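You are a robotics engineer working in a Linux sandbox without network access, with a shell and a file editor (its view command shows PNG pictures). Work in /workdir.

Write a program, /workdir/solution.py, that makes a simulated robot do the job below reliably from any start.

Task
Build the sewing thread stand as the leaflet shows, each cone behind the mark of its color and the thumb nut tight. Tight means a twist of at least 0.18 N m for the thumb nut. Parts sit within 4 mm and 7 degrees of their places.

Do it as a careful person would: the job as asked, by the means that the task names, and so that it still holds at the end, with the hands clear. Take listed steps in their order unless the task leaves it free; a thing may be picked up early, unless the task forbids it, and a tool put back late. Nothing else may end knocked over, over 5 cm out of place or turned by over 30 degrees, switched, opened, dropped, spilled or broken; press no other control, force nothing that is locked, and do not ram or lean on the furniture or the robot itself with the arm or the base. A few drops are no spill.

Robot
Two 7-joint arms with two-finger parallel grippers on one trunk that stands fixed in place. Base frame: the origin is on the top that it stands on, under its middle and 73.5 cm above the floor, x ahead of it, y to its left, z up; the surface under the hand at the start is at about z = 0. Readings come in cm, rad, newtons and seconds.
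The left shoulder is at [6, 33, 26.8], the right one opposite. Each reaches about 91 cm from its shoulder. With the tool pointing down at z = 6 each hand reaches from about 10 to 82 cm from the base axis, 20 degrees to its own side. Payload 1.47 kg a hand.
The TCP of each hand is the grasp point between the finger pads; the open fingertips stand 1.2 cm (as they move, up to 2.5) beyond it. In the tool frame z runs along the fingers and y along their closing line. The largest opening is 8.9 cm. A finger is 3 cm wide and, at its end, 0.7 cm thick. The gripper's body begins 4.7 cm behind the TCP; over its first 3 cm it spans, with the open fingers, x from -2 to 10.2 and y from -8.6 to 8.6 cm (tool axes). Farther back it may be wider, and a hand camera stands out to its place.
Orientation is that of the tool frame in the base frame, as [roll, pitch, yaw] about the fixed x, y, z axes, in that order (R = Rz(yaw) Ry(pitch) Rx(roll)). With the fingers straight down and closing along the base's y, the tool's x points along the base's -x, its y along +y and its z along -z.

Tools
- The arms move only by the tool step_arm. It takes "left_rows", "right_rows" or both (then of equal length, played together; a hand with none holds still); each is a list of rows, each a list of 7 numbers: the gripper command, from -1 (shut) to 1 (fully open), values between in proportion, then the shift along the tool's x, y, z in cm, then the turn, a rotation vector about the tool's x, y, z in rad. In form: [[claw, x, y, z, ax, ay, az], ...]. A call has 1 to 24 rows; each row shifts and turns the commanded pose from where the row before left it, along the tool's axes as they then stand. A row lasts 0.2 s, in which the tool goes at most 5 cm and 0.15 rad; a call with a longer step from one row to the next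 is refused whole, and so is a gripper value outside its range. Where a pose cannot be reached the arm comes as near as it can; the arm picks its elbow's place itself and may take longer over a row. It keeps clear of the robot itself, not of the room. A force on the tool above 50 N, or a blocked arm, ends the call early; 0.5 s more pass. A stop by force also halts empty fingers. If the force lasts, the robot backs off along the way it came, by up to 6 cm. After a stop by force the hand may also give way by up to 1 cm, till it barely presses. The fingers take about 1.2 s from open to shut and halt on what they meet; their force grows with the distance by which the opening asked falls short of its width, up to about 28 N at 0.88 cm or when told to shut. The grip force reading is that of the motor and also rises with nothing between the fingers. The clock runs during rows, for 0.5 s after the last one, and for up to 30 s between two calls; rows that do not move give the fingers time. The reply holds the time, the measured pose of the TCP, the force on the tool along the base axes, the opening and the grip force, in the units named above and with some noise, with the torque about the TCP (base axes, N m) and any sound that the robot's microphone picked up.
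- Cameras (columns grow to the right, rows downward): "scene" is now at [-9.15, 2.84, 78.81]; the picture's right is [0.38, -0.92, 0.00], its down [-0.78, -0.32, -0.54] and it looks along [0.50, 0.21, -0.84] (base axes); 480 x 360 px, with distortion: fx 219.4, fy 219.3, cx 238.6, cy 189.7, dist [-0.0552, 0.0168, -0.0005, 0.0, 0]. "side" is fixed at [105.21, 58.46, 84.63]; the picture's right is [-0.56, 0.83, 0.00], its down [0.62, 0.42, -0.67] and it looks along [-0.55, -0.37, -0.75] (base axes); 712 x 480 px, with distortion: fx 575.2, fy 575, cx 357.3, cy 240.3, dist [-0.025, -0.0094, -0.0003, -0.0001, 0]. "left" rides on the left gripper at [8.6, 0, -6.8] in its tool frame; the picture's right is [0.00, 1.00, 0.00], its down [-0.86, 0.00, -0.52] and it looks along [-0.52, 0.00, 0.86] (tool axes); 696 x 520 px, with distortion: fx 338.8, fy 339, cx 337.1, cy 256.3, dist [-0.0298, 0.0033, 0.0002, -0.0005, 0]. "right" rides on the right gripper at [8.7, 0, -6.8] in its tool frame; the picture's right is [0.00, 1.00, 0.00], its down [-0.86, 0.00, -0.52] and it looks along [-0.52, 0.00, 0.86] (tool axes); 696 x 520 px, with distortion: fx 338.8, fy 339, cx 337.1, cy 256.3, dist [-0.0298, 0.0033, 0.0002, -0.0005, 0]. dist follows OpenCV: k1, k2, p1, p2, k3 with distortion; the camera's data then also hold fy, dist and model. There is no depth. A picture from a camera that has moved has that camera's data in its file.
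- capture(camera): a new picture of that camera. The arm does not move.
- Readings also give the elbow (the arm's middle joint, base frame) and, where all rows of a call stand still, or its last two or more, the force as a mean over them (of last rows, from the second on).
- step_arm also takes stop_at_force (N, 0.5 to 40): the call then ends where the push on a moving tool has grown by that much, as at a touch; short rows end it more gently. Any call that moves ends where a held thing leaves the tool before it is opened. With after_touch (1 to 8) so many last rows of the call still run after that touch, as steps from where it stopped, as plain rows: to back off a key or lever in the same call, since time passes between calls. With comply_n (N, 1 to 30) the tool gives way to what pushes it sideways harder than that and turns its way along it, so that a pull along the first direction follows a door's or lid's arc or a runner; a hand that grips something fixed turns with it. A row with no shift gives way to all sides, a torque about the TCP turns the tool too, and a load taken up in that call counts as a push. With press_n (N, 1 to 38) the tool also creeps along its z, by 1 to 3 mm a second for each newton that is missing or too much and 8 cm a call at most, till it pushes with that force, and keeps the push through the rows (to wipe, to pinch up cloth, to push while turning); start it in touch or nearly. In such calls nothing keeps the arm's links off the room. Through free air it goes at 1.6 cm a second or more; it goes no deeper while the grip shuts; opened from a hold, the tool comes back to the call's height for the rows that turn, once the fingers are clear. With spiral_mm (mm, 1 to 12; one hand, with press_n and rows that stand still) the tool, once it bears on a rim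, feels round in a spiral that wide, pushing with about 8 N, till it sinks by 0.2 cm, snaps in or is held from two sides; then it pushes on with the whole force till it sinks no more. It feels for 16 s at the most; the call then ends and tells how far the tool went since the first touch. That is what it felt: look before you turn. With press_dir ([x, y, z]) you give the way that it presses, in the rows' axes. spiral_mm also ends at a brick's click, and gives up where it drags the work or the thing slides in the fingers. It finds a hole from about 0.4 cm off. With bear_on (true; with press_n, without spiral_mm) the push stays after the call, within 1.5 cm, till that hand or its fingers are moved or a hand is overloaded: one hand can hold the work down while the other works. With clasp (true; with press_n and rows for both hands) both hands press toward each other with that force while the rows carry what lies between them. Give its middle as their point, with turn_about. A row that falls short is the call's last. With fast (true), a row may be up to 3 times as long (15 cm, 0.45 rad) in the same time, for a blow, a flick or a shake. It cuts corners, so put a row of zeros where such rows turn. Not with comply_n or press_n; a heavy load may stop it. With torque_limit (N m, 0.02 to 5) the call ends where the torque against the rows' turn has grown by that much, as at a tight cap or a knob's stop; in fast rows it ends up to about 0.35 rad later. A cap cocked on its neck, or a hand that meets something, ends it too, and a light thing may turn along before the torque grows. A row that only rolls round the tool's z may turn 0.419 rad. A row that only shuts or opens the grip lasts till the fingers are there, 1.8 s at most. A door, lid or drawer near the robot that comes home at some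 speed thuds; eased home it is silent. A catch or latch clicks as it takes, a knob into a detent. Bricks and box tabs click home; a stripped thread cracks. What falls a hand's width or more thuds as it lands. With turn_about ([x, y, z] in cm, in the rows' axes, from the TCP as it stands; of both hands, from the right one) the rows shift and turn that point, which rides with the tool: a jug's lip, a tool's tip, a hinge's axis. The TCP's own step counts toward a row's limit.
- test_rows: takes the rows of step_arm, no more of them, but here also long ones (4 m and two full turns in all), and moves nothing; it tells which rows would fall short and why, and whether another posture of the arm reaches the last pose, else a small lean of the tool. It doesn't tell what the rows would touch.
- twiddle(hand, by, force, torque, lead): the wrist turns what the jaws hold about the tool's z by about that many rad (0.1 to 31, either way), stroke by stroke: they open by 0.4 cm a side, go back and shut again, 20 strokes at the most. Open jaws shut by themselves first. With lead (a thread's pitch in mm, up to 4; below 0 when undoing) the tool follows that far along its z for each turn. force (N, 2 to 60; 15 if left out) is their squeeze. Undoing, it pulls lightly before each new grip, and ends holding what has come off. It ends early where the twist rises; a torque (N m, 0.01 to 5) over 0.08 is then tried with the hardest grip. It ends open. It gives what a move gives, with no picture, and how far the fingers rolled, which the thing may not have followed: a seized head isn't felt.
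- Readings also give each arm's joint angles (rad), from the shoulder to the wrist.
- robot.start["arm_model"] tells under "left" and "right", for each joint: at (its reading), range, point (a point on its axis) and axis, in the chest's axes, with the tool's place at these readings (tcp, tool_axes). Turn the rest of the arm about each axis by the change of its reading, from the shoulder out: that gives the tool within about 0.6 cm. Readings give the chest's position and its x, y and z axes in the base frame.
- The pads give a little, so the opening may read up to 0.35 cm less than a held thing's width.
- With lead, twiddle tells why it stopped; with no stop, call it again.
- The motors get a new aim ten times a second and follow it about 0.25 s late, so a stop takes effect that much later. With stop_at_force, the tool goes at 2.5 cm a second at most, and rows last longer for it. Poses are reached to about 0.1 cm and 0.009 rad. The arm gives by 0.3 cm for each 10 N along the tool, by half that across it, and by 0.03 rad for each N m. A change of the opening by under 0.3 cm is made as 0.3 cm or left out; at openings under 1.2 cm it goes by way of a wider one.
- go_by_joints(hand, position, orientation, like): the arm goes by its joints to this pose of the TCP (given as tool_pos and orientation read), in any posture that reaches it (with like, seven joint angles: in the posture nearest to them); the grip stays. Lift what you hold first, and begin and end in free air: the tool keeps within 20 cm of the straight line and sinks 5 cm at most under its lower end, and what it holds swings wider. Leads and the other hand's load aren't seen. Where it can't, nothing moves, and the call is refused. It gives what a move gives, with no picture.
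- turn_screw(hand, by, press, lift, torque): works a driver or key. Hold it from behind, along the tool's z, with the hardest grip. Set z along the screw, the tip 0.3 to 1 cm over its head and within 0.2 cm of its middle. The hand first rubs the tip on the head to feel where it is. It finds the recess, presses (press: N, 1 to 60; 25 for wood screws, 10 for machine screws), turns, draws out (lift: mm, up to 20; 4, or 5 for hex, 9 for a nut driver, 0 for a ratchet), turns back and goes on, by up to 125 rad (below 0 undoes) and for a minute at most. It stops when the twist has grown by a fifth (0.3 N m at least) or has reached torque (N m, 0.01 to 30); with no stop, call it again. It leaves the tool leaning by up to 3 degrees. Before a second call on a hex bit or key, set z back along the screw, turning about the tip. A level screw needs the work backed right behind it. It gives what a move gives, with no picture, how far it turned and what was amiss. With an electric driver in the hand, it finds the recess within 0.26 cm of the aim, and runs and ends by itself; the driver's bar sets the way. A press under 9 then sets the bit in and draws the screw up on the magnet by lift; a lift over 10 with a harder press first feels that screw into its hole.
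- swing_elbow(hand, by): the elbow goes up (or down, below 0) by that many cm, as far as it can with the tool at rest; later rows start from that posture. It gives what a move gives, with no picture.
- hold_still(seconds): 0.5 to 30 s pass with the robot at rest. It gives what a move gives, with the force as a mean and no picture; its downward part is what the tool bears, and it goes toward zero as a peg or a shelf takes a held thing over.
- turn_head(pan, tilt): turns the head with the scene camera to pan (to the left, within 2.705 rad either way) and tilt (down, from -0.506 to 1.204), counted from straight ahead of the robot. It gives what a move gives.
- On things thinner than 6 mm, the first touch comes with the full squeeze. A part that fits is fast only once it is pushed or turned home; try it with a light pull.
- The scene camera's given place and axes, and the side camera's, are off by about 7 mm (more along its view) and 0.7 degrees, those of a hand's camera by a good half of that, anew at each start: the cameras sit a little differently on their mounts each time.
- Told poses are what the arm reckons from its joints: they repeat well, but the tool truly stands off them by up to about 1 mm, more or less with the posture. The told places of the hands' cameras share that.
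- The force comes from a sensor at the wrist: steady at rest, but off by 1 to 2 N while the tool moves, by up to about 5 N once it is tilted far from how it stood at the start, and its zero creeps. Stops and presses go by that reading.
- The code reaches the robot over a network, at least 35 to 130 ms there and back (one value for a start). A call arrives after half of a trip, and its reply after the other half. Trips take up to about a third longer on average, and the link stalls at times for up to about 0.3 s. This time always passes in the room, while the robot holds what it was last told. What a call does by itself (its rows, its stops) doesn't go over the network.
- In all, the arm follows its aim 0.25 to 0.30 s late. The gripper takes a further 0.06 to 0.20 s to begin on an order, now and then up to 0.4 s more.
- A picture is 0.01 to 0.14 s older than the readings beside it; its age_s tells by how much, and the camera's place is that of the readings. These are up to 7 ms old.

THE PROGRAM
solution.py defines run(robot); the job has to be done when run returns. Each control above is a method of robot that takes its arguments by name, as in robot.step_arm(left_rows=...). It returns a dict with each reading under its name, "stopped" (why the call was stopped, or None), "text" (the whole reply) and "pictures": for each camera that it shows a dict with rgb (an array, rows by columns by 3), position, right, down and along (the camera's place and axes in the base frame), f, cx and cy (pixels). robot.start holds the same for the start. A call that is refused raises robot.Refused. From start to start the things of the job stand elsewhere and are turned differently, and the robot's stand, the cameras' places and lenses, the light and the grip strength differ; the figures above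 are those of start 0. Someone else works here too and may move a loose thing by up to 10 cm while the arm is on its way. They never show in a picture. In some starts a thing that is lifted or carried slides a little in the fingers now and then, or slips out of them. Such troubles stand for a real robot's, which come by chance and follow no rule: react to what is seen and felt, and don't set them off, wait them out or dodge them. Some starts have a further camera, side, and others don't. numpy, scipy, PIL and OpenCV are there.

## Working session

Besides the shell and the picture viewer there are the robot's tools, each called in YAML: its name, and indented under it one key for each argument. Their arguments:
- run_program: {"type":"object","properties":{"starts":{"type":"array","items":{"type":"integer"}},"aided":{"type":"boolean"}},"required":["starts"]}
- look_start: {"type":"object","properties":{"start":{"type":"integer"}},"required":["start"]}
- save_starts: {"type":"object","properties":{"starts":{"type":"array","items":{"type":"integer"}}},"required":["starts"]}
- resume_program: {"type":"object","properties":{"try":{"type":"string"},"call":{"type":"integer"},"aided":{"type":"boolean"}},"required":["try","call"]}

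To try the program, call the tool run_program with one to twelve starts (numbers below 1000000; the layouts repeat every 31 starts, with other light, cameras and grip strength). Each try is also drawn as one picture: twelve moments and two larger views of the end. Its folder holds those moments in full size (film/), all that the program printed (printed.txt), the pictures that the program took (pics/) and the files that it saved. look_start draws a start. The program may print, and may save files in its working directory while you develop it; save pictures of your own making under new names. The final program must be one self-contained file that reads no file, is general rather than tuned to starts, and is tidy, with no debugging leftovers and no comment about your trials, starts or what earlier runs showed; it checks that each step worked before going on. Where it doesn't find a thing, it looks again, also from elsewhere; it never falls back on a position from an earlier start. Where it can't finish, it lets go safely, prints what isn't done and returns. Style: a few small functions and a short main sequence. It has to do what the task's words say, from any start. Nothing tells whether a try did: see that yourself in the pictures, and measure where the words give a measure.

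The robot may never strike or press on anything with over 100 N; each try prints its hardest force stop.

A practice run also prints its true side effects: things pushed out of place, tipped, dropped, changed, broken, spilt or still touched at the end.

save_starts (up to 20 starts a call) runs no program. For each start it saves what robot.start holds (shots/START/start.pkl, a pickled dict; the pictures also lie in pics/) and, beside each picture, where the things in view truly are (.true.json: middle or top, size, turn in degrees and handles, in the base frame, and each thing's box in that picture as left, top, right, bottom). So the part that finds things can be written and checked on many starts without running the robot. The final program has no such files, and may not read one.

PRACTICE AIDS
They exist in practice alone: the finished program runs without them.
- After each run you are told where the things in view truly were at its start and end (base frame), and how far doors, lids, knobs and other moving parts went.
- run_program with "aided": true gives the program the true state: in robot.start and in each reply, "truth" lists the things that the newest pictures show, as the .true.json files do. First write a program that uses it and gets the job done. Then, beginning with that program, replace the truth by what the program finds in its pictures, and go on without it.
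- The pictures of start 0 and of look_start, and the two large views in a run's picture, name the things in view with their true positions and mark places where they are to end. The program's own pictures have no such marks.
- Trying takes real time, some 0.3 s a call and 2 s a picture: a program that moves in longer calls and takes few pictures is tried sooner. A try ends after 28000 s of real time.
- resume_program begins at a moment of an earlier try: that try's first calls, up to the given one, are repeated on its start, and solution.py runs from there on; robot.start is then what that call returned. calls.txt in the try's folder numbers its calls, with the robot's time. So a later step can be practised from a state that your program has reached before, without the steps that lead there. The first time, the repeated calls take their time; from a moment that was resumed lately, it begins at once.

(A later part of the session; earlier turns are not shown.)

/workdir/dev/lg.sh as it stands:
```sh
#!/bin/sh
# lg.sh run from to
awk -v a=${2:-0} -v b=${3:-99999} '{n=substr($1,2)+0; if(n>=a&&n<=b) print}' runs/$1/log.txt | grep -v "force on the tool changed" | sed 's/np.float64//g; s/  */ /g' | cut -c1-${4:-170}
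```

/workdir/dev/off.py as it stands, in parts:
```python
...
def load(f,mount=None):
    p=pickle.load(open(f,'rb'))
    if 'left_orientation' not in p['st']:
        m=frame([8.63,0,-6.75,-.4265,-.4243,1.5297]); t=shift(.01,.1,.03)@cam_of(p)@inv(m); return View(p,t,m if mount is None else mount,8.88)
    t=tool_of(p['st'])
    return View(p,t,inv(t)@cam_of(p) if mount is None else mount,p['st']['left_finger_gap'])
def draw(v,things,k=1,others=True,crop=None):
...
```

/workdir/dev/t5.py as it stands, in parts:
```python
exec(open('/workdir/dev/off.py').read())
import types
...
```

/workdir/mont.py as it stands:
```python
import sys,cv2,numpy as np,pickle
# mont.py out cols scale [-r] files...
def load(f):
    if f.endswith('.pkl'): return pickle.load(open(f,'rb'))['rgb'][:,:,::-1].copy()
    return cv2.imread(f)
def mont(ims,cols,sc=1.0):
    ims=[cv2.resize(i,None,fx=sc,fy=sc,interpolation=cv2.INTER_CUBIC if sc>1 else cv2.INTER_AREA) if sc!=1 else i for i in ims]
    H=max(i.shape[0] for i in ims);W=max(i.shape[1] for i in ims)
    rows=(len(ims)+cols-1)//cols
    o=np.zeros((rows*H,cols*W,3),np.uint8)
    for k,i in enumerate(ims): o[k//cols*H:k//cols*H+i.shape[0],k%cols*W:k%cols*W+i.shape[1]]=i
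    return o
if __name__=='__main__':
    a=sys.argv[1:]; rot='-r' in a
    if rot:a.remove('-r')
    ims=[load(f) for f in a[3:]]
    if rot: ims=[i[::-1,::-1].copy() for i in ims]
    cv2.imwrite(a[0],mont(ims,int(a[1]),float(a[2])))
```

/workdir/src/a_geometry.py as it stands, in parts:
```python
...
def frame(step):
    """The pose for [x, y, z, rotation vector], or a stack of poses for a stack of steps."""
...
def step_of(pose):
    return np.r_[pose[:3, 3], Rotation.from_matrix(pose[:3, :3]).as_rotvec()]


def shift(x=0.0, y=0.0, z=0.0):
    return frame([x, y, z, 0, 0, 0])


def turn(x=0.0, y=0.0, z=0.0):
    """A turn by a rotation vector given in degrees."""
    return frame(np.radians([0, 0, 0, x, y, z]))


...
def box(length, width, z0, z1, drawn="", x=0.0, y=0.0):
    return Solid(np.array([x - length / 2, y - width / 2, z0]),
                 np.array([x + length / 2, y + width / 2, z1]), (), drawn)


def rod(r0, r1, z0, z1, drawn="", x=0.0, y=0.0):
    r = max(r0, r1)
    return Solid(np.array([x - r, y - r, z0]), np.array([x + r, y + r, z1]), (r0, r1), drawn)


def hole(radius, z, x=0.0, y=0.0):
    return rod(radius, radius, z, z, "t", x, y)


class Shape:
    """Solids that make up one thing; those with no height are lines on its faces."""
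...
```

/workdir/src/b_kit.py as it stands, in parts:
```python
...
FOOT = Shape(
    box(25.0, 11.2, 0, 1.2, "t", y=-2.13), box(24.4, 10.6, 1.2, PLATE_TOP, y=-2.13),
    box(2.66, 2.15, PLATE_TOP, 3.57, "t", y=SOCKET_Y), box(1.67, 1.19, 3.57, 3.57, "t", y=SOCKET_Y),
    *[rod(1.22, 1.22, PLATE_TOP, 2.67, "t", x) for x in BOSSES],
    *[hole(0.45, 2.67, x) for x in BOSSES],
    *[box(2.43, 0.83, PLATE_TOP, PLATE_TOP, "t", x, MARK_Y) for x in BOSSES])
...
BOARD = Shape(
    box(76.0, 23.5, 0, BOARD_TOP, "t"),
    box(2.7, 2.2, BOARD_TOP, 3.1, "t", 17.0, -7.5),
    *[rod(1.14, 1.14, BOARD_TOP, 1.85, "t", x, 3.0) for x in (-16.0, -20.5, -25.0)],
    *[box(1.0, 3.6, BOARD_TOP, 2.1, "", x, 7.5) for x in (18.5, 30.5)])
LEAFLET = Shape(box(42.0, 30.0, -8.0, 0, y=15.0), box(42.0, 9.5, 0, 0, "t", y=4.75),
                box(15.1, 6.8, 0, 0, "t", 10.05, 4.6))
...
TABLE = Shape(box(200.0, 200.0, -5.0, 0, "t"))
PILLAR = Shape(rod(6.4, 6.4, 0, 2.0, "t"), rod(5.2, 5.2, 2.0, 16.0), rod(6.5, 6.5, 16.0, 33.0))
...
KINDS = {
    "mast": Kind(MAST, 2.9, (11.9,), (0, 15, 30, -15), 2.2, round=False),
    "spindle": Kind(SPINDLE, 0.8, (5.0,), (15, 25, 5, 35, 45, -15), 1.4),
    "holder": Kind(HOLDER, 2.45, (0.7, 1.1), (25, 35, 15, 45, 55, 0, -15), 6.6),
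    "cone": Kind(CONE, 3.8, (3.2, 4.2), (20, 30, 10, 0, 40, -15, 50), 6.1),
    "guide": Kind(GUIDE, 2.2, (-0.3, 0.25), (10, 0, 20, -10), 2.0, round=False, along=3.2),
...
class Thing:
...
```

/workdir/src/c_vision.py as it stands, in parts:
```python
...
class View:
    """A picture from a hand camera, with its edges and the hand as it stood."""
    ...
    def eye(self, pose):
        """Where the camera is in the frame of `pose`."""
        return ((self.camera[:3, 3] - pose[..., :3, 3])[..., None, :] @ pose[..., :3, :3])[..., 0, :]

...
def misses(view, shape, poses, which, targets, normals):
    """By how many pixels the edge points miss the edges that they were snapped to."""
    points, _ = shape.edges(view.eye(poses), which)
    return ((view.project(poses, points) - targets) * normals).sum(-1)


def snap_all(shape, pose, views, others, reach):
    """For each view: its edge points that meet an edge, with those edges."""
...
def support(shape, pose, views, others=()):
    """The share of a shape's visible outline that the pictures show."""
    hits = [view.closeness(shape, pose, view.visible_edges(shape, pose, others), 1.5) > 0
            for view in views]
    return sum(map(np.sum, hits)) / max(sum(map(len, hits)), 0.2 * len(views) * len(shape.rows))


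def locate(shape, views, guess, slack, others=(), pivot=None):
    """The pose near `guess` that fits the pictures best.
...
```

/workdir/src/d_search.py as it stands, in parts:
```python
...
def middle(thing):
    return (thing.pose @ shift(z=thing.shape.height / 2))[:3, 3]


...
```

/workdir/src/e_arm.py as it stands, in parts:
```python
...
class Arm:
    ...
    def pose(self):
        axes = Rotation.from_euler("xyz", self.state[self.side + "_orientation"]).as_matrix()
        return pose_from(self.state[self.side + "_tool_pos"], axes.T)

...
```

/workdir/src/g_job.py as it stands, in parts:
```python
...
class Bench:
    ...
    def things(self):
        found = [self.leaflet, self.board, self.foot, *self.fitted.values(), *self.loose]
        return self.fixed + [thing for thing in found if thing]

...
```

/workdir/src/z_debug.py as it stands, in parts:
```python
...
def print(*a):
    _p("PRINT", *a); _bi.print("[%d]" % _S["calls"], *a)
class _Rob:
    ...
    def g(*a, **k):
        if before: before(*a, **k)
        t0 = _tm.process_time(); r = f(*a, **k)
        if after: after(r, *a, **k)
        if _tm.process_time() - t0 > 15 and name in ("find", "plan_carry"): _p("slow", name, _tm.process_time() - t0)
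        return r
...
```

```bash
cd /workdir && dev/lg.sh 012_start0 350 500 | grep -v "centre"| grep -v "find [^g]"; echo; dev/lg.sh 012_start4 240 310; echo;  dev/lg.sh 012_start6 285 500 | grep -v "centre" | grep -v "find [^c]"
```

```text
[350 592s] sight v55 cone True sup 1.00 moved [-1.06 -0.23 0.39 -0.31 0.84 -0. ] err(mm) [-0.7 -1.4 1.8] tilt 0.8/0
[350 592s] TAKE left guide [74.46 23.51 2.12] lean 10 head -0
[356 600s] sight v56 guide True sup 0.99 moved [ 0.29 -0.22 0.01 -0. 0.01 0.01] err(mm) [-0.1 -0.1 0.2] tilt 0.2/0
[359 606s] sight v57 guide True sup 0.88 moved [ 0.2 0.05 0.2 -0.01 0.35 0.04] err(mm) [ 0.1 -0. 0.4] tilt 0.3/0
[361 609s] taken gap 2.2
[361 609s] PUT guide 0
[366 616s] sight v58 guide True sup 0.91 moved [-0.13 -0.16 0.05 -0.01 0.07 -0.11] err(mm) [ 0.6 -0.5 0.3] tilt 0.6/0
[366 616s] foot v58 False sup 0.48 moved [ 0. 0. 0. 0. 0. -0.] err(mm) [-0.5 -0.4 -0.2] tilt 0.2/0
[366 616s] PRINT Setback: the foot is no longer where it was.
[396 651s] foot v59 True sup 0.78 moved [ 0.08 0.46 0.18 0.03 -0.01 0. ] err(mm) [-0.4 0.1 -0. ] tilt 0.2/0
[396 651s] PUT guide 0
[400 672s] sight v68 guide True sup 0.65 moved [-0.12 0.09 0.02 0. 0.14 0.1 ] err(mm) [ 0.4 -0.8 2.1] tilt 0.5/3
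[400 672s] foot v68 False sup 0.46 moved [ 0. -0. 0. -0. -0. -0.] err(mm) [-0.4 0.1 -0. ] tilt 0.2/0
[400 672s] PRINT Setback: the foot is no longer where it was.
[428 706s] foot v69 True sup 0.82 moved [-0.04 0.06 0.28 0.01 0.01 -0.07] err(mm) [-0.4 0.1 0.2] tilt 0.2/0
[428 706s] PUT guide 0
[432 725s] sight v78 guide True sup 0.43 moved [-0.08 -0. 0.07 0. 0.03 -0.04] err(mm) [ 0.7 -0.7 6. ] tilt 0.3/7
[432 725s] foot v78 False sup 0.42 moved [ 0. -0. 0. -0. -0. -0.] err(mm) [-0.4 0.1 0.2] tilt 0.2/0
[432 725s] PRINT Setback: the foot is no longer where it was.
[462 761s] foot v79 True sup 0.85 moved [ 0.09 -0.13 -0.11 0.01 -0.01 0.01] err(mm) [-0.4 0. 0.1] tilt 0.2/0
[462 761s] PUT guide 0
[466 781s] sight v88 guide True sup 0.44 moved [-0.07 -0.01 0.02 0. 0.02 -0.02] err(mm) [ 0.6 -0.1 5.8] tilt 0.5/7
[466 781s] foot v88 False sup 0.42 moved [ 0. -0. 0. 0. -0. -0.] err(mm) [-0.4 0. 0.1] tilt 0.2/0
[466 781s] PRINT Setback: the foot is no longer where it was.
[486 805s] go_by_joints F [0.0, -0.9, -1.3] gap 0.0 heard: thud|stopped (left hand): the held thing left the tool; the commanded pose is now the measured one
[486 807s] swing failed [72.02 10.84 27.08] [ 0.36 0.5 -0. 1.36 -0.17 0.91 0.44] the left arm was stopped: stopped (left hand): the held thing left the tool; the commande
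[492 814s] foot v89 True sup 0.86 moved [ 0.26 0.02 0.05 0.02 -0. 0.02] err(mm) [-0.1 0. 0.2] tilt 0.2/0
[492 814s] PUT guide 0
[496 832s] PRINT Setback: the guide slipped out.
[496 832s] PRINT Not done: guide
[496 832s] END cpu 165

[240 386s] centre [-0.06 -0.04 0.34]
[241 388s] lower 0.21 F [0.2, 0.4, 0.3] gap 2.48
[245 395s] sight v39 holder True sup 0.75 moved [ 0.02 0.11 0.21 0.06 0.07 -0. ] err(mm) [ 0.4 -0. 1. ] tilt 0.4/0
[245 395s] TAKE left cone yellow [78.88 10.22 0.67] lean 20 head -30
[251 413s] sight v40 cone True sup 0.97 moved [-0.88 0.72 0.19 0.1 -0.14 -0. ] err(mm) [-0.3 1.3 -2.4] tilt 1.1/0
[254 419s] sight v41 cone True sup 0.60 moved [-1.01 0.65 0.21 -0.25 -0.11 -0. ] err(mm) [-1.4 2.1 -2.2] tilt 0.9/0
[256 423s] taken gap 3.8
[261 431s] sight v42 cone True sup 0.49 moved [-0.08 -0.01 0.12 -0.01 -0.02 0. ] err(mm) [ 1.1 0.9 -1. ] tilt 0.1/1
[262 436s] PRINT Setback: the cone bumped into something.
[290 475s] find leaflet 1 [([50.5, -1.0, 0.6], 60, (0.88))]
[290 475s] find board 1 [([50.0, 16.0, -0.0], 0, (0.66))]
[290 475s] foot v43 True sup 0.82 moved [-0.36 0.02 0.19 -0.02 0.04 0.07] err(mm) [-0.2 0.5 -0.1] tilt 0.0/0
[290 475s] find cone 2 [([32.2, 8.5, 1.0], 1, (0.97)), ([24.6, 8.5, 1.0], 0, (0.85))]
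[290 475s] find guide 1 [([74.5, 23.6, 2.2], 0, (0.87))]
[290 475s] find holder 1 [([86.6, 9.9, 1.0], 0, (0.9))]
[290 475s] find nut 1 [([16.4, 16.9, 1.0], 2, (0.96))]
[290 475s] PUT holder 8.5
[294 510s] sight v51 cone True sup 0.54 moved [ 0.33 -0.14 0.17 -0.17 -0.24 -0.01] err(mm) [ 0.4 2.5 -0.9] tilt 0.3/1
[294 510s] foot v51 True sup 0.76 moved [-0.06 0. -0.2 0.01 -0.03 0. ] err(mm) [-0.3 0.5 -0.3] tilt 0.0/0
[294 510s] sight v51 spindle True sup 0.62 moved [-0. -0.01 0. -0.11 0.18 0. ] err(mm) [-0.1 0.5 -0.3] tilt 0.2/0
[299 517s] centre [-0.55 -0.39 0.21]
[300 518s] centre [ 0.13 0.31 -0.09]
[301 520s] lower -0.38 F [0.3, 0.1, -0.3] gap 3.76
[302 526s] lower -0.11 F [0.0, 0.0, 1.8] gap 3.76
[306 533s] sight v52 cone True sup 0.78 moved [ 0.85 -0.46 -0.54 -0.24 0.19 0. ] err(mm) [-0.7 -1.1 12.2] tilt 0.6/0
[306 533s] PRINT Setback: no yellow cone was found.

[285 503s] sight v47 cone True sup 0.97 moved [-0.54 -0.23 0.02 -0.13 0.43 -0. ] err(mm) [-0.1 -0. 0.4] tilt 0.2/0
[288 508s] sight v48 cone True sup 0.85 moved [-0.23 0.18 0.21 0.24 0.16 -0. ] err(mm) [-0.2 -0. 0.6] tilt 0.2/0
[290 512s] taken gap 3.8
[290 512s] PUT blue cone -8.5
[295 522s] sight v49 cone True sup 0.75 moved [ 0.15 0.02 -0.18 -0.18 0.09 0.01] err(mm) [-0. -0.4 1.4] tilt 0.6/1
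[295 522s] foot v49 True sup 0.95 moved [0.56 0.19 0.01 0. 0.01 0.07] err(mm) [ 1. -0.8 -0.6] tilt 0.8/1
[295 522s] sight v49 spindle True sup 0.68 moved [-0.01 0.01 -0. -0.04 -0.25 0. ] err(mm) [-0.3 -0.3 -0.7] tilt 0.5/1
[302 532s] lower -0.32 F [0.1, 0.4, -0.6] gap 3.8
[303 537s] lower 0.69 F [-0.3, 0.6, 0.2] gap 3.72
[307 541s] lower 0.68 F [-0.2, 0.7, 0.1] gap 3.72
[314 547s] lower 0.67 F [-0.4, 1.1, -0.2] gap 3.72
[321 553s] lower 0.68 F [0.0, 0.4, 0.1] gap 3.72
[328 559s] lower 0.69 F [0.5, 1.1, 0.4] gap 3.72
[332 563s] lower 0.67 F [0.1, 0.6, 0.3] gap 3.72
[339 569s] lower 0.67 F [-0.2, 0.7, 0.2] gap 3.72
[346 576s] lower 0.68 F [-0.1, 0.9, -0.1] gap 3.72
[351 580s] lower 0.72 F [-0.6, 0.7, 0.0] gap 3.72
[357 585s] PRINT Setback: the cone did not go down.
[380 615s] go_by_joints F [0.0, -0.4, -1.1] gap 0.0 heard: thud|stopped (left hand): the held thing left the tool; the commanded pose is now the measured one
[380 617s] swing failed [69.8 12.97 28.08] [ 0.33 0.35 -0. 1.59 -0.14 0.78 0.31] the left arm was stopped: stopped (left hand): the held thing left the tool; the commande
[383 620s] foot v50 True sup 0.78 moved [-0.34 -0.19 0.45 -0. -0.05 -0.25] err(mm) [-0.1 -0.3 -0.2] tilt 0.9/1
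[383 620s] find cone 1 [([24.5, 8.4, 1.0], 1, (0.72))]
[383 620s] PUT blue cone -8.5
[387 651s] PRINT Setback: the cone slipped out.
[417 694s] foot v58 True sup 0.91 moved [-0.21 0.13 0.08 0.02 -0.03 0.08] err(mm) [ 0.1 -0.1 -0.1] tilt 0.9/1
[417 694s] find cone 2 [([73.5, 14.3, 0.6], 0, (0.94)), ([24.5, 8.5, 1.0], 0, (0.91))]
[417 694s] TAKE left cone blue [73.52 14.26 0.6 ] lean 20 head -60
[422 730s] sight v67 cone True sup 0.93 moved [-1.28 -0.11 0.22 -0.35 0.44 0. ] err(mm) [-1. -0.4 -3.1] tilt 0.3/0
[425 736s] sight v68 cone False sup 0.38 moved [ 0. 0. 0. -0. -0. -0.] err(mm) [-1. -0.4 -3.1] tilt 0.3/0
[425 736s] PRINT Setback: the cone is not between the fingers.
[456 778s] foot v69 True sup 0.91 moved [ 0.13 -0.04 0. 0.02 0. 0.06] err(mm) [ 0. -0.3 -0.1] tilt 0.9/1
[456 778s] find cone 2 [([73.5, 14.3, 1.0], 0, (0.96)), ([24.5, 8.4, 1.0], 1, (0.91))]
[456 778s] TAKE left cone blue [73.51 14.27 0.96] lean 20 head -60
[461 815s] sight v78 cone True sup 0.99 moved [-0.75 -0.33 0.07 -0.03 0.32 -0. ] err(mm) [-0.6 -0.7 0.5] tilt 0.2/0
[464 820s] sight v79 cone True sup 0.88 moved [ 0.37 -0.35 0.37 -0.35 -0.06 0. ] err(mm) [-0.3 -0.9 0.8] tilt 0.2/0
[466 824s] taken gap 3.76
[466 824s] PUT blue cone -8.5
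[467 824s] go_by_joints F [-0.4, 1.4, -1.6] gap 0.0 heard: thud|stopped (left hand): the held thing left the tool; the commanded pose is now the measured one
[467 827s] swing failed [73.39 14.44 26.93] [ 0.19 0.63 0. 1.12 0.28 1.16 -0.93] the left arm was stopped: stopped (left hand): the held thing left the tool; the commande
[467 827s] PRINT Setback: the left arm was stopped: stopped (left hand): the held thing left the tool; the commanded pose is now the measured one.
[499 866s] foot v80 True sup 0.92 moved [-0.11 0. 0.05 0.02 -0.02 -0.03] err(mm) [ 0.1 -0.1 -0.1] tilt 0.9/1
[499 866s] find cone 2 [([24.5, 8.5, 1.0], 0, (0.91)), ([75.2, 16.5, 3.3], 101, (0.92))]
[499 866s] PRINT Setback: the cone cannot be reached.
[499 866s] PRINT Not done: blue cone
[499 866s] END cpu 237
```

```bash
cd /workdir && cat >> dev/off.py <<'E'
SH=dict(table=TABLE,pillar=PILLAR,leaflet=LEAFLET,board=BOARD,foot=FOOT,**{k:v.shape for k,v in KINDS.items()})
def vload(run,n):
    d=pickle.load(open('/workdir/runs/%s/v%03d.pkl'%(run,n),'rb')); p=dict(d['p']); p['rgb']=cv2.imdecode(p['rgb'],1)
    v=View(p,d['tool'],d['mount'],d['gap']); v.things=[Thing(a,SH[a],b,c) for a,b,c in d['things']]; v.truth=d['truth']; v.held=d['held']; v.n=n
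    return v
E
cat > dev/v.py <<'E'
# v.py [raw] cols run:n,n,.. run:n..
exec(open('/workdir/dev/off.py').read())
a=sys.argv[1:]; raw=a[0]=='raw'; a=a[raw:]; cols=int(a[0]); ims=[]
for s in a[1:]:
    run,ns=s.split(':')
    for n in ns.split(','):
        v=vload(run,int(n)); im=draw(v,[] if raw else v.things[4:]); cv2.putText(im,run+' v'+n,(5,15),0,.5,(0,0,255),1); ims.append(im)
while len(ims)%cols: ims.append(0*ims[0])
cv2.imwrite('/workdir/pics/v.png',np.vstack([np.hstack(ims[i:i+cols]) for i in range(0,len(ims),cols)]))
E
grep -n "stopped" runs/012_start4/log.txt | tail -4 | cut -c1-200; python dev/v.py 3 012_start7:88,102,112 012_start4:41,42 012_start6:49
```

```text
96:[234 380s]     step_arm F [0.1, 0.1, 0.5] gap 2.48 stopped in row 4 (left hand): the force on the tool changed by as much as was asked; the commanded pose now lies on the row's line, as far along a
99:[237 382s]     step_arm F [0.2, 0.5, 0.5] gap 2.48 stopped in row 4 (left hand): the force on the tool changed by as much as was asked; the commanded pose now lies on the row's line, as far along a
102:[241 386s]     step_arm F [0.2, 0.4, 0.3] gap 2.48 stopped in row 4 (left hand): the force on the tool changed by as much as was asked; the commanded pose now lies on the row's line, as far along 
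110:[262 431s]     step_arm F [0.0, 0.0, 0.6] gap 3.8 stopped in row 18 (left hand): the force on the tool changed by as much as was asked; the commanded pose now lies on the row's line, as far along 
```

View /workdir/pics/v.png

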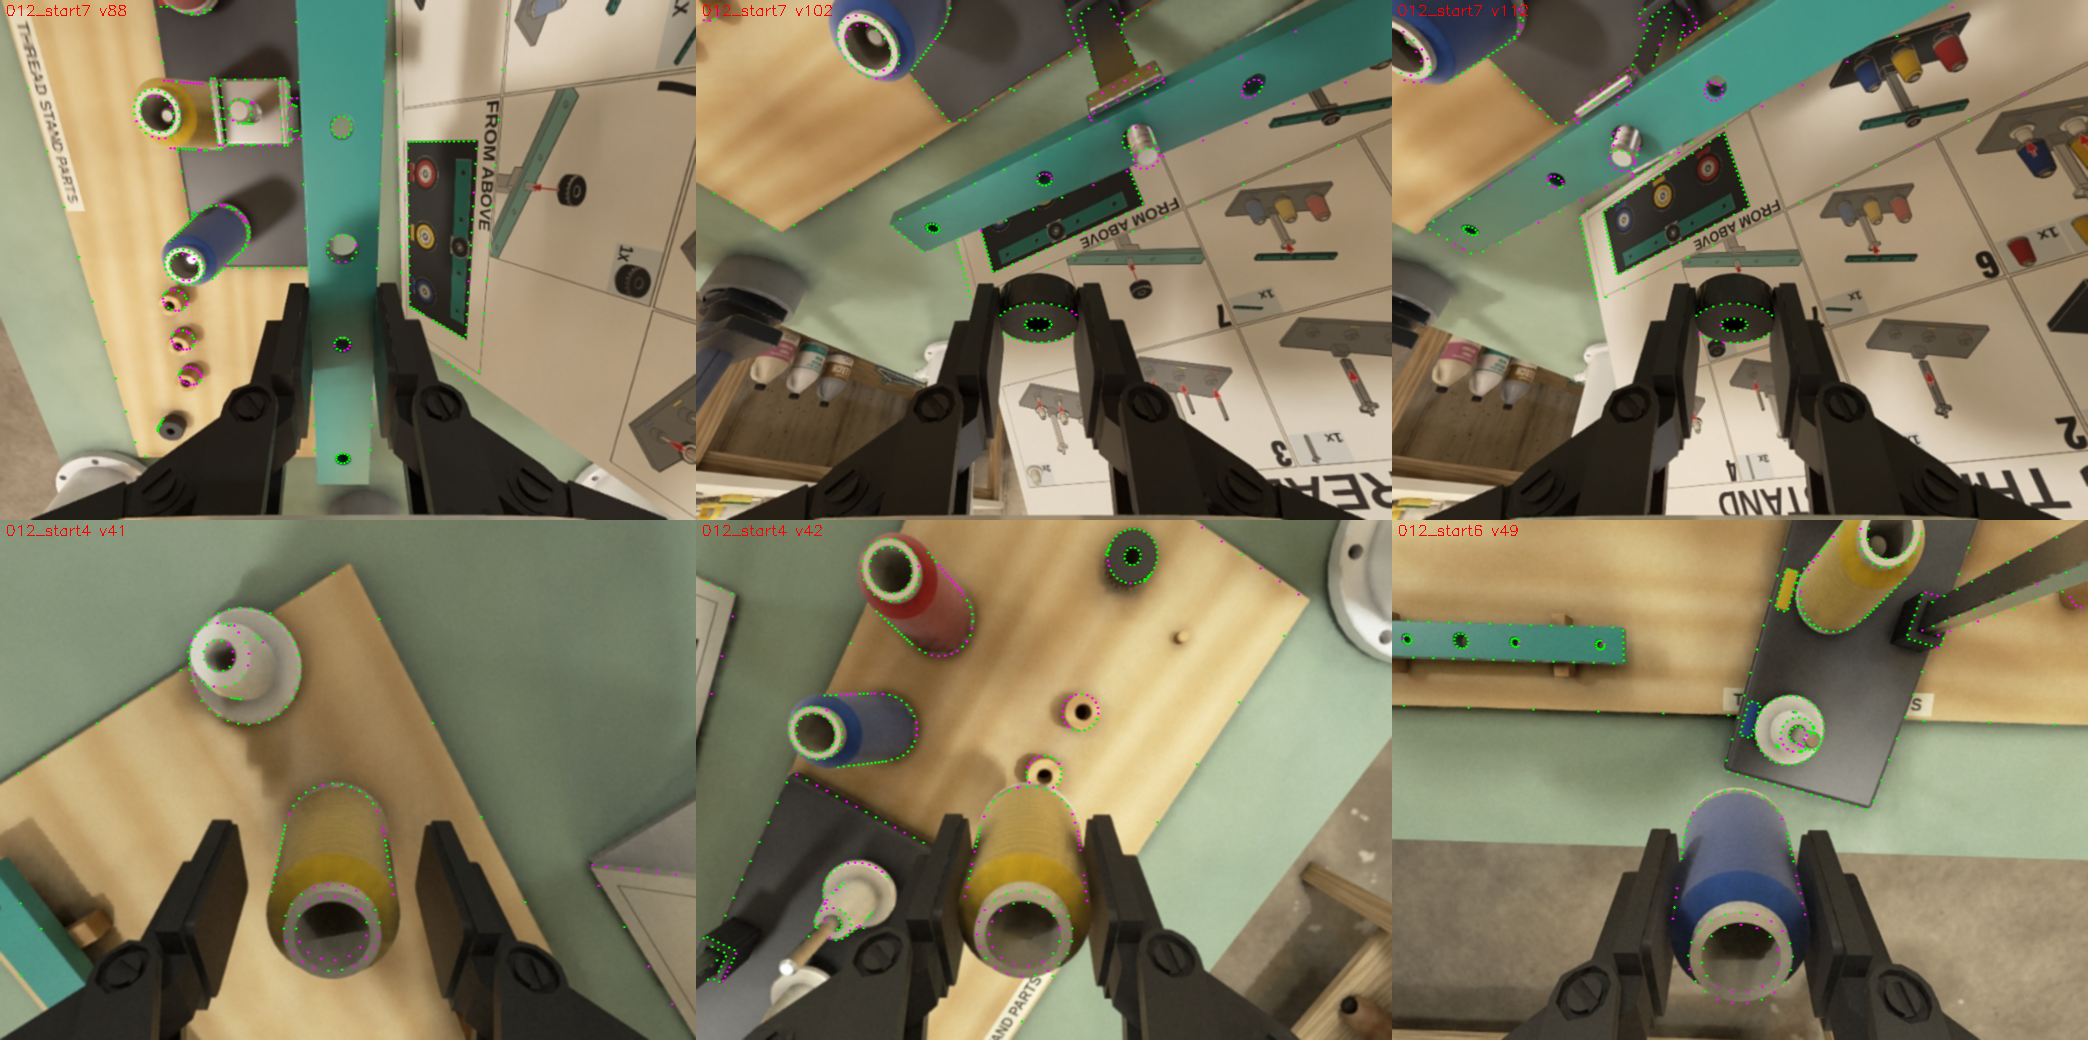

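```bash
cd /workdir && cat dev/dims.py | head -50; cat > dev/z.py <<'E'
# z.py run:n:name[:r] ... zoomed crops
exec(open('/workdir/dev/off.py').read())
ims=[]
for s in sys.argv[1:]:
    run,n,name,*r=s.split(':'); r=int(r[0]) if r else 110
    v=vload(run,int(n)); t=min([t for t in v.things if t.name==name],key=lambda t:norm(middle(t)-v.tool[:3,3]))
    others=[x for x in v.things if x is not t]
    t.pose=locate(t.shape,[v],t.pose,(.2,.2,.2,.02,.02,0 if KINDS[name].round else .02),others)
    print(s,support(t.shape,t.pose,[v],others),step_of(t.pose))
    ims.append(np.vstack([cv2.resize(draw(v,th,4,crop=(middle(t),r)),(660,660)) for th in ([],[t])]))
cv2.imwrite('/workdir/pics/z.png',np.hstack(ims))
E
python dev/z.py 012_start7:49:cone:125 012_start7:53:cone:125 012_start7:48:cone:70
```

```text
exec(open('/workdir/dev/off.py').read())
files=[f for f in sorted(glob.glob('runs/004_start0/*.pkl')+glob.glob('runs/005_start0/c*a.pkl')+glob.glob('runs/011_start0/v*.pkl')) if 'grip' not in f]
V=[load(f) for f in files]
cal=pickle.load(open('dev/cal.pkl','rb')); m,f=cal['runs/011_start0']
_sp=spread; REC=[];IDX=[0]
def spread(c):
    if IDX[0] is None: return _sp(c)
    if IDX[0]>=len(REC): REC.append(int(c))
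    IDX[0]+=1; return _sp(REC[IDX[0]-1])
def build(fn,p):
    IDX[0]=0; s=fn(**p); IDX[0]=None; return s
IDX[0]=None
def fitdims(name,fn,p0,poses,views,slack,others=(),mount=False,show=None):
    REC.clear(); keys=list(p0); n=len(keys); sh=build(fn,p0)
    poses=[locate(sh,views,p,slack,others) for p in poses]
    x=np.zeros(n+6*len(poses)+6); m0=views[0].mount; v0=np.array([p0[k] for k in keys])
    def un(x):
        if mount:
            for v in views: v.mount=m0@frame(x[-6:])
        return build(fn,dict(zip(keys,v0+x[:n]))),[p@frame(x[n+6*i:n+6*i+6]) for i,p in enumerate(poses)]
    for reach in (3,2.5,2,1.5,1.5):
        sh,P=un(x); M=[snap_all(sh,p,views,others,reach) for p in P]
        def res(x):
            sh,P=un(x); return np.hstack([x*3]+[misses(v,sh,p,*k) for p,ms in zip(P,M) for v,k in zip(views,ms) if len(k[0])])
        x=least_squares(res,x,loss='cauchy',f_scale=.6,max_nfev=6).x
    sh,P=un(x); r=res(x)[len(x):]
    print(name,{k:round(float(a),2) for k,a in zip(keys,v0+x[:n])},'med %.2f'%np.median(abs(r)),[step_of(p)*[1,1,1,57,57,57] for p in P],'sup',[round(float(support(sh,p,views,others)),2) for p in P])
    return sh,P
for v in V: v.mount=m
def foot(L,W,cy,pz,sw,sh,ow,oh,sz,sy,br,bz,hr,hz,mw,mh,my):
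    return Shape(box(L,W,0,pz,"t",y=cy),box(ow,oh,1.4,sz,"t",y=sy),box(sw,sh,sz,sz,"t",y=sy),*[rod(br,br,1.4,bz,"t",x) for x in BOSSES],*[hole(hr,bz,x) for x in BOSSES],*[box(mw,mh,1.4,1.4,"t",x,my) for x in BOSSES])
FS,(F,)=fitdims('foot',foot,dict(L=25,W=11,cy=-2.2,pz=1.35,sw=1.68,sh=1.16,ow=2.67,oh=2.14,sz=3.6,sy=-6,br=1.26,bz=2.72,hr=.47,hz=0,mw=2.4,mh=.8,my=2.65),[f],V,[.2,.2,.2,.01,.01,.01],mount=True)
print(step_of(inv(m)@V[0].mount)); pickle.dump(V[0].mount,open('dev/m0.pkl','wb'))
O=[Thing('foot',FS,F),Thing('m',MAST,shift(67,8.5,.9)),Thing('c',CONE,shift(74,8.5,.9))]
def holder(fr,fz,r1,r2,tz,hr): return Shape(rod(fr,fr,0,fz,"t"),rod(r1,r1,fz,1.8,"s"),rod(r1,r2,1.8,tz,"ts"),hole(hr,tz))
T=pickle.load(open('runs/011_start0/truth.pkl','rb'))
def at(n): return [shift(*t['centre'][:2],t['foot_top_z'][0]) for t in T if n in t['name']]
print([t['centre'] for t in T if 'holder' in t['name'] or 'mini' in t['name']])
R={}
R['h']=fitdims('holder',holder,dict(fr=2.2,fz=.35,r1=1.24,r2=.95,tz=3.2,hr=.49),at('holder'),V,[.1,.1,.03,.01,.01,0],O)
def cone(br,r1,r2,tr,tz,hr): return Shape(rod(br,br,0,.5,"b"),rod(r1,r2,.5,6.3,"s"),rod(1.7,1.25,6.3,6.7),rod(tr,tr,6.7,tz,"t"),hole(hr,tz))
R['c']=fitdims('cone',cone,dict(br=2.2,r1=2.15,r2=1.7,tr=1.2,tz=7.1,hr=.9),at('mini'),V,[.1,.1,.03,.01,.01,0],O[:2])
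def guide(L,W,hr,sr,x1,x2): return Shape(box(L,W,0,.8,"t"),hole(hr,.8),*[hole(sr,.8,x) for x in(-x2,-x1,x1,x2)])
R['g']=fitdims('guide',guide,dict(L=21,W=2.2,hr=.5,sr=.3,x1=3.5,x2=9),at('guide'),V,[.1,.1,.03,.01,.01,.01])
def nut(r,tz,hr): return Shape(rod(r,r,0,tz,"tbs"),hole(hr,tz))
R['n']=fitdims('nut',nut,dict(r=1.38,tz=1.6,hr=.45),at('nut'),V,[.1,.1,.03,.01,.01,0])
def spin(r,tr,tz): return Shape(rod(r,r,0,7.85,"s"),rod(r,tr,7.85,tz,"t"))
R['s']=fitdims('spindle',spin,dict(r=.4,tr=.36,tz=8),at('spindle'),V,[.05,.05,.03,.005,.005,0],[Thing('b',BOARD,shift(50,16))])
def mast(a,b,L,W,z0,fz,lz,lw,sr,sz): return Shape(box(a,b,0,z0,"s"),box(L,W,z0,fz,"b"),box(L,W-2*lw,fz,fz,"t"),*[box(L,lw,fz,lz,"t",y=y*(W-lw)/2) for y in(-1,1)],rod(sr,sr,fz,sz,"ts"))
R['m']=fitdims('mast',mast,dict(a=1.6,b=1.,L=2.4,W=2.9,z0=13,fz=13.5,lz=13.9,lw=.28,sr=.375,sz=15.5),at('mast'),V,[.05,.05,.03,.005,.005,.01],[Thing('b',BOARD,shift(50,16))])
012_start7:49:cone:125 0.9726027397260274 [32.26  8.55  1.09 -0.   -0.   -0.  ]
012_start7:53:cone:125 0.9315068493150684 [24.38  8.49  1.13 -0.   -0.    0.  ]
012_start7:48:cone:70 0.9863013698630136 [32.23  8.51  0.98 -0.   -0.01  0.  ]
```

View /workdir/pics/z.png

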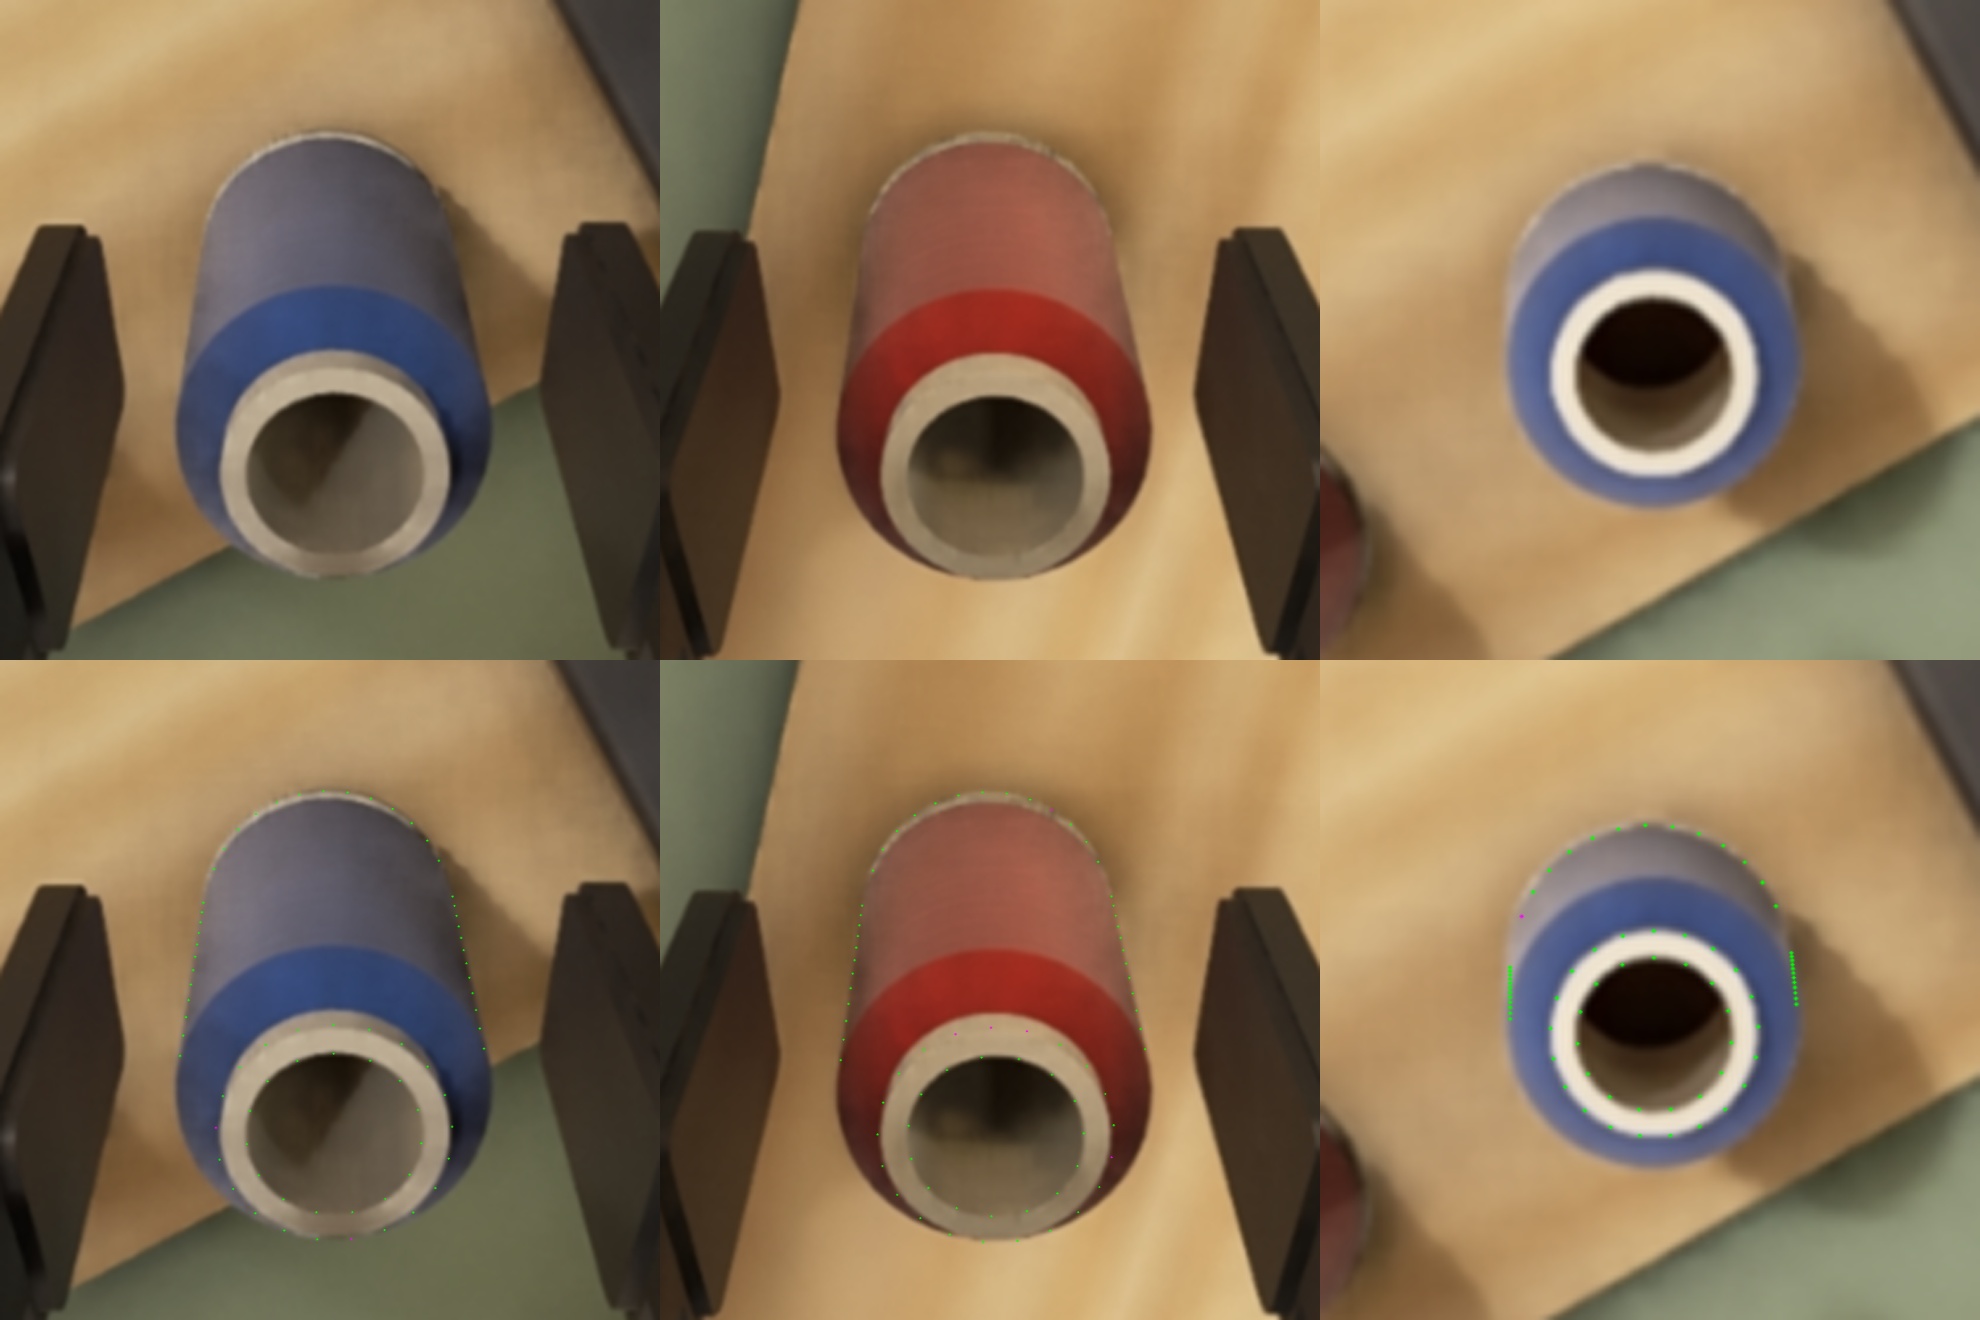

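```bash
cd /workdir && cat > dev/dims2.py <<'E'
exec(open('/workdir/dev/off.py').read())
import re
_sp=spread; REC=[];IDX=[None]
def spread(c):
    if IDX[0] is None: return _sp(c)
    if IDX[0]>=len(REC): REC.append(int(c))
    IDX[0]+=1; return _sp(REC[IDX[0]-1])
def build(fn,p):
    IDX[0]=0; s=fn(**p); IDX[0]=None; return s
def groups(name,runs):
    G=[]
    for run in runs:
        L=open('runs/%s/log.txt'%run).read().split('\n')
        for i,l in enumerate(L):
            if 'TAKE left '+name in l:
                ns=[int(m.group(1)) for x in L[i+1:i+3] for m in [re.search(r'sight v(\d+) \w+ True',x)] if m]
                if len(ns)==2:
                    V=[vload(run,n) for n in ns]; v=V[1]
                    t=min([t for t in v.things if t.name==name],key=lambda t:norm(middle(t)-v.tool[:3,3]))
                    tr=min([x for x in v.truth if {'cone':'mini'}.get(name,name) in x['name']],key=lambda x:norm(middle(t)-x['centre']))
                    if tr['tilt']>1: continue
                    G.append((V,shift(*t.pose[:2,3],tr['foot_top_z'][0])@(turn(z=np.degrees(step_of(t.pose)[5])) if not KINDS[name].round else np.eye(4)),[x for x in v.things if x is not t]))
    return G
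def fitdims(name,fn,p0,runs):
    G=groups(name,runs); REC.clear(); keys=list(p0); n=len(keys); sh=build(fn,p0); v0=np.array([p0[k] for k in keys])
    W=np.array([.1,.1,.02,.003,.003,0 if KINDS[name].round else .01])
    poses=[locate(sh,V,p,W,O) for V,p,O in G]; x=np.zeros(n+6*len(G))
    for i,((V,p,O),q) in enumerate(zip(G,poses)): x[n+6*i:n+6*i+6]=step_of(inv(p)@q)/(W+1e-9)*(W>0)
    def un(x): return build(fn,dict(zip(keys,v0+x[:n]))),[g[1]@frame(x[n+6*i:n+6*i+6]*W) for i,g in enumerate(G)]
    for reach in (5,4,3,2,2):
        sh,P=un(x); M=[snap_all(sh,p,g[0],g[2],reach) for p,g in zip(P,G)]
        def res(x):
            sh,P=un(x); return np.hstack([x[:n]*3,x[n:]*.7]+[misses(v,sh,p,*k) for p,g,ms in zip(P,G,M) for v,k in zip(g[0],ms) if len(k[0])])
        x=least_squares(res,x,loss='cauchy',f_scale=reach/3,max_nfev=5).x
    sh,P=un(x); r=res(x)[len(x):]
    print(name,len(G),{k:round(float(a),3) for k,a in zip(keys,v0+x[:n])},'med %.2f'%np.median(abs(r)),'sup',[round(float(support(sh,p,g[0],g[2])),2) for p,g in zip(P,G)])
runs=['012_start%d'%s for s in (7,0,4,6)]
def cone(br,r1,r2,sz,nr,nz,tr,tz,hr): return Shape(rod(br,br,0,.5,"b"),rod(r1,r2,.5,sz,"st"),rod(r2-.01,nr,sz,nz),rod(nr,tr,nz,tz,"bt"),hole(hr,tz))
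def holder(fr,fz,r1,r2,tz,hr): return Shape(rod(fr,fr,0,fz,"t"),rod(r1,r1,fz,1.8,"s"),rod(r1,r2,1.8,tz,"ts"),hole(hr,tz))
def spin(r,tz): return Shape(rod(r,r,0,tz,"bts"))
def mast(a,b,L,W,z0,fz,lz,lw,sr,sz): return Shape(box(a,b,0,z0,"bs"),box(L,W,z0,fz,"b"),box(L,W-2*lw,fz,fz,"t"),*[box(L,lw,fz,lz,"t",y=y*(W-lw)/2) for y in(-1,1)],rod(sr,sr,fz,sz,"ts"))
if sys.argv[1]=='c': fitdims('cone',cone,dict(br=2.14,r1=2.16,r2=1.69,sz=6.3,nr=1.2,nz=6.7,tr=1.15,tz=7.2,hr=.87),runs)
else:
    fitdims('holder',holder,dict(fr=2.21,fz=.35,r1=1.23,r2=.96,tz=3.2,hr=.47),runs)
    fitdims('spindle',spin,dict(r=.4,tz=7.92),runs)
    fitdims('mast',mast,dict(a=1.58,b=1.,L=2.4,W=2.86,z0=13,fz=13.5,lz=13.9,lw=.26,sr=.39,sz=15.42),runs)
E
export OMP_NUM_THREADS=1; python dev/dims2.py c & python dev/dims2.py h; wait
```

```text
cone 10 {'br': 2.175, 'r1': 2.196, 'r2': 1.716, 'sz': 6.508, 'nr': 1.156, 'nz': 6.854, 'tr': 1.153, 'tz': 7.259, 'hr': 0.888} med 0.23 sup [0.96, 0.99, 0.95, 0.92, 0.99, 0.95, 0.94, 0.94, 0.98, 0.95]
holder 9 {'fr': 2.198, 'fz': 0.451, 'r1': 1.249, 'r2': 0.95, 'tz': 3.284, 'hr': 0.487} med 0.20 sup [0.87, 0.88, 0.92, 0.85, 0.82, 0.84, 0.89, 0.81, 0.79]
spindle 12 {'r': 0.395, 'tz': 7.922} med 0.25 sup [0.85, 0.88, 0.88, 0.84, 0.82, 0.87, 0.88, 0.84, 0.76, 0.87, 0.78, 0.79]
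mast 4 {'a': 1.582, 'b': 1.101, 'L': 2.275, 'W': 2.834, 'z0': 12.895, 'fz': 13.524, 'lz': 13.917, 'lw': 0.238, 'sr': 0.397, 'sz': 15.357} med 0.36 sup [0.91, 0.87, 0.81, 0.89]
```

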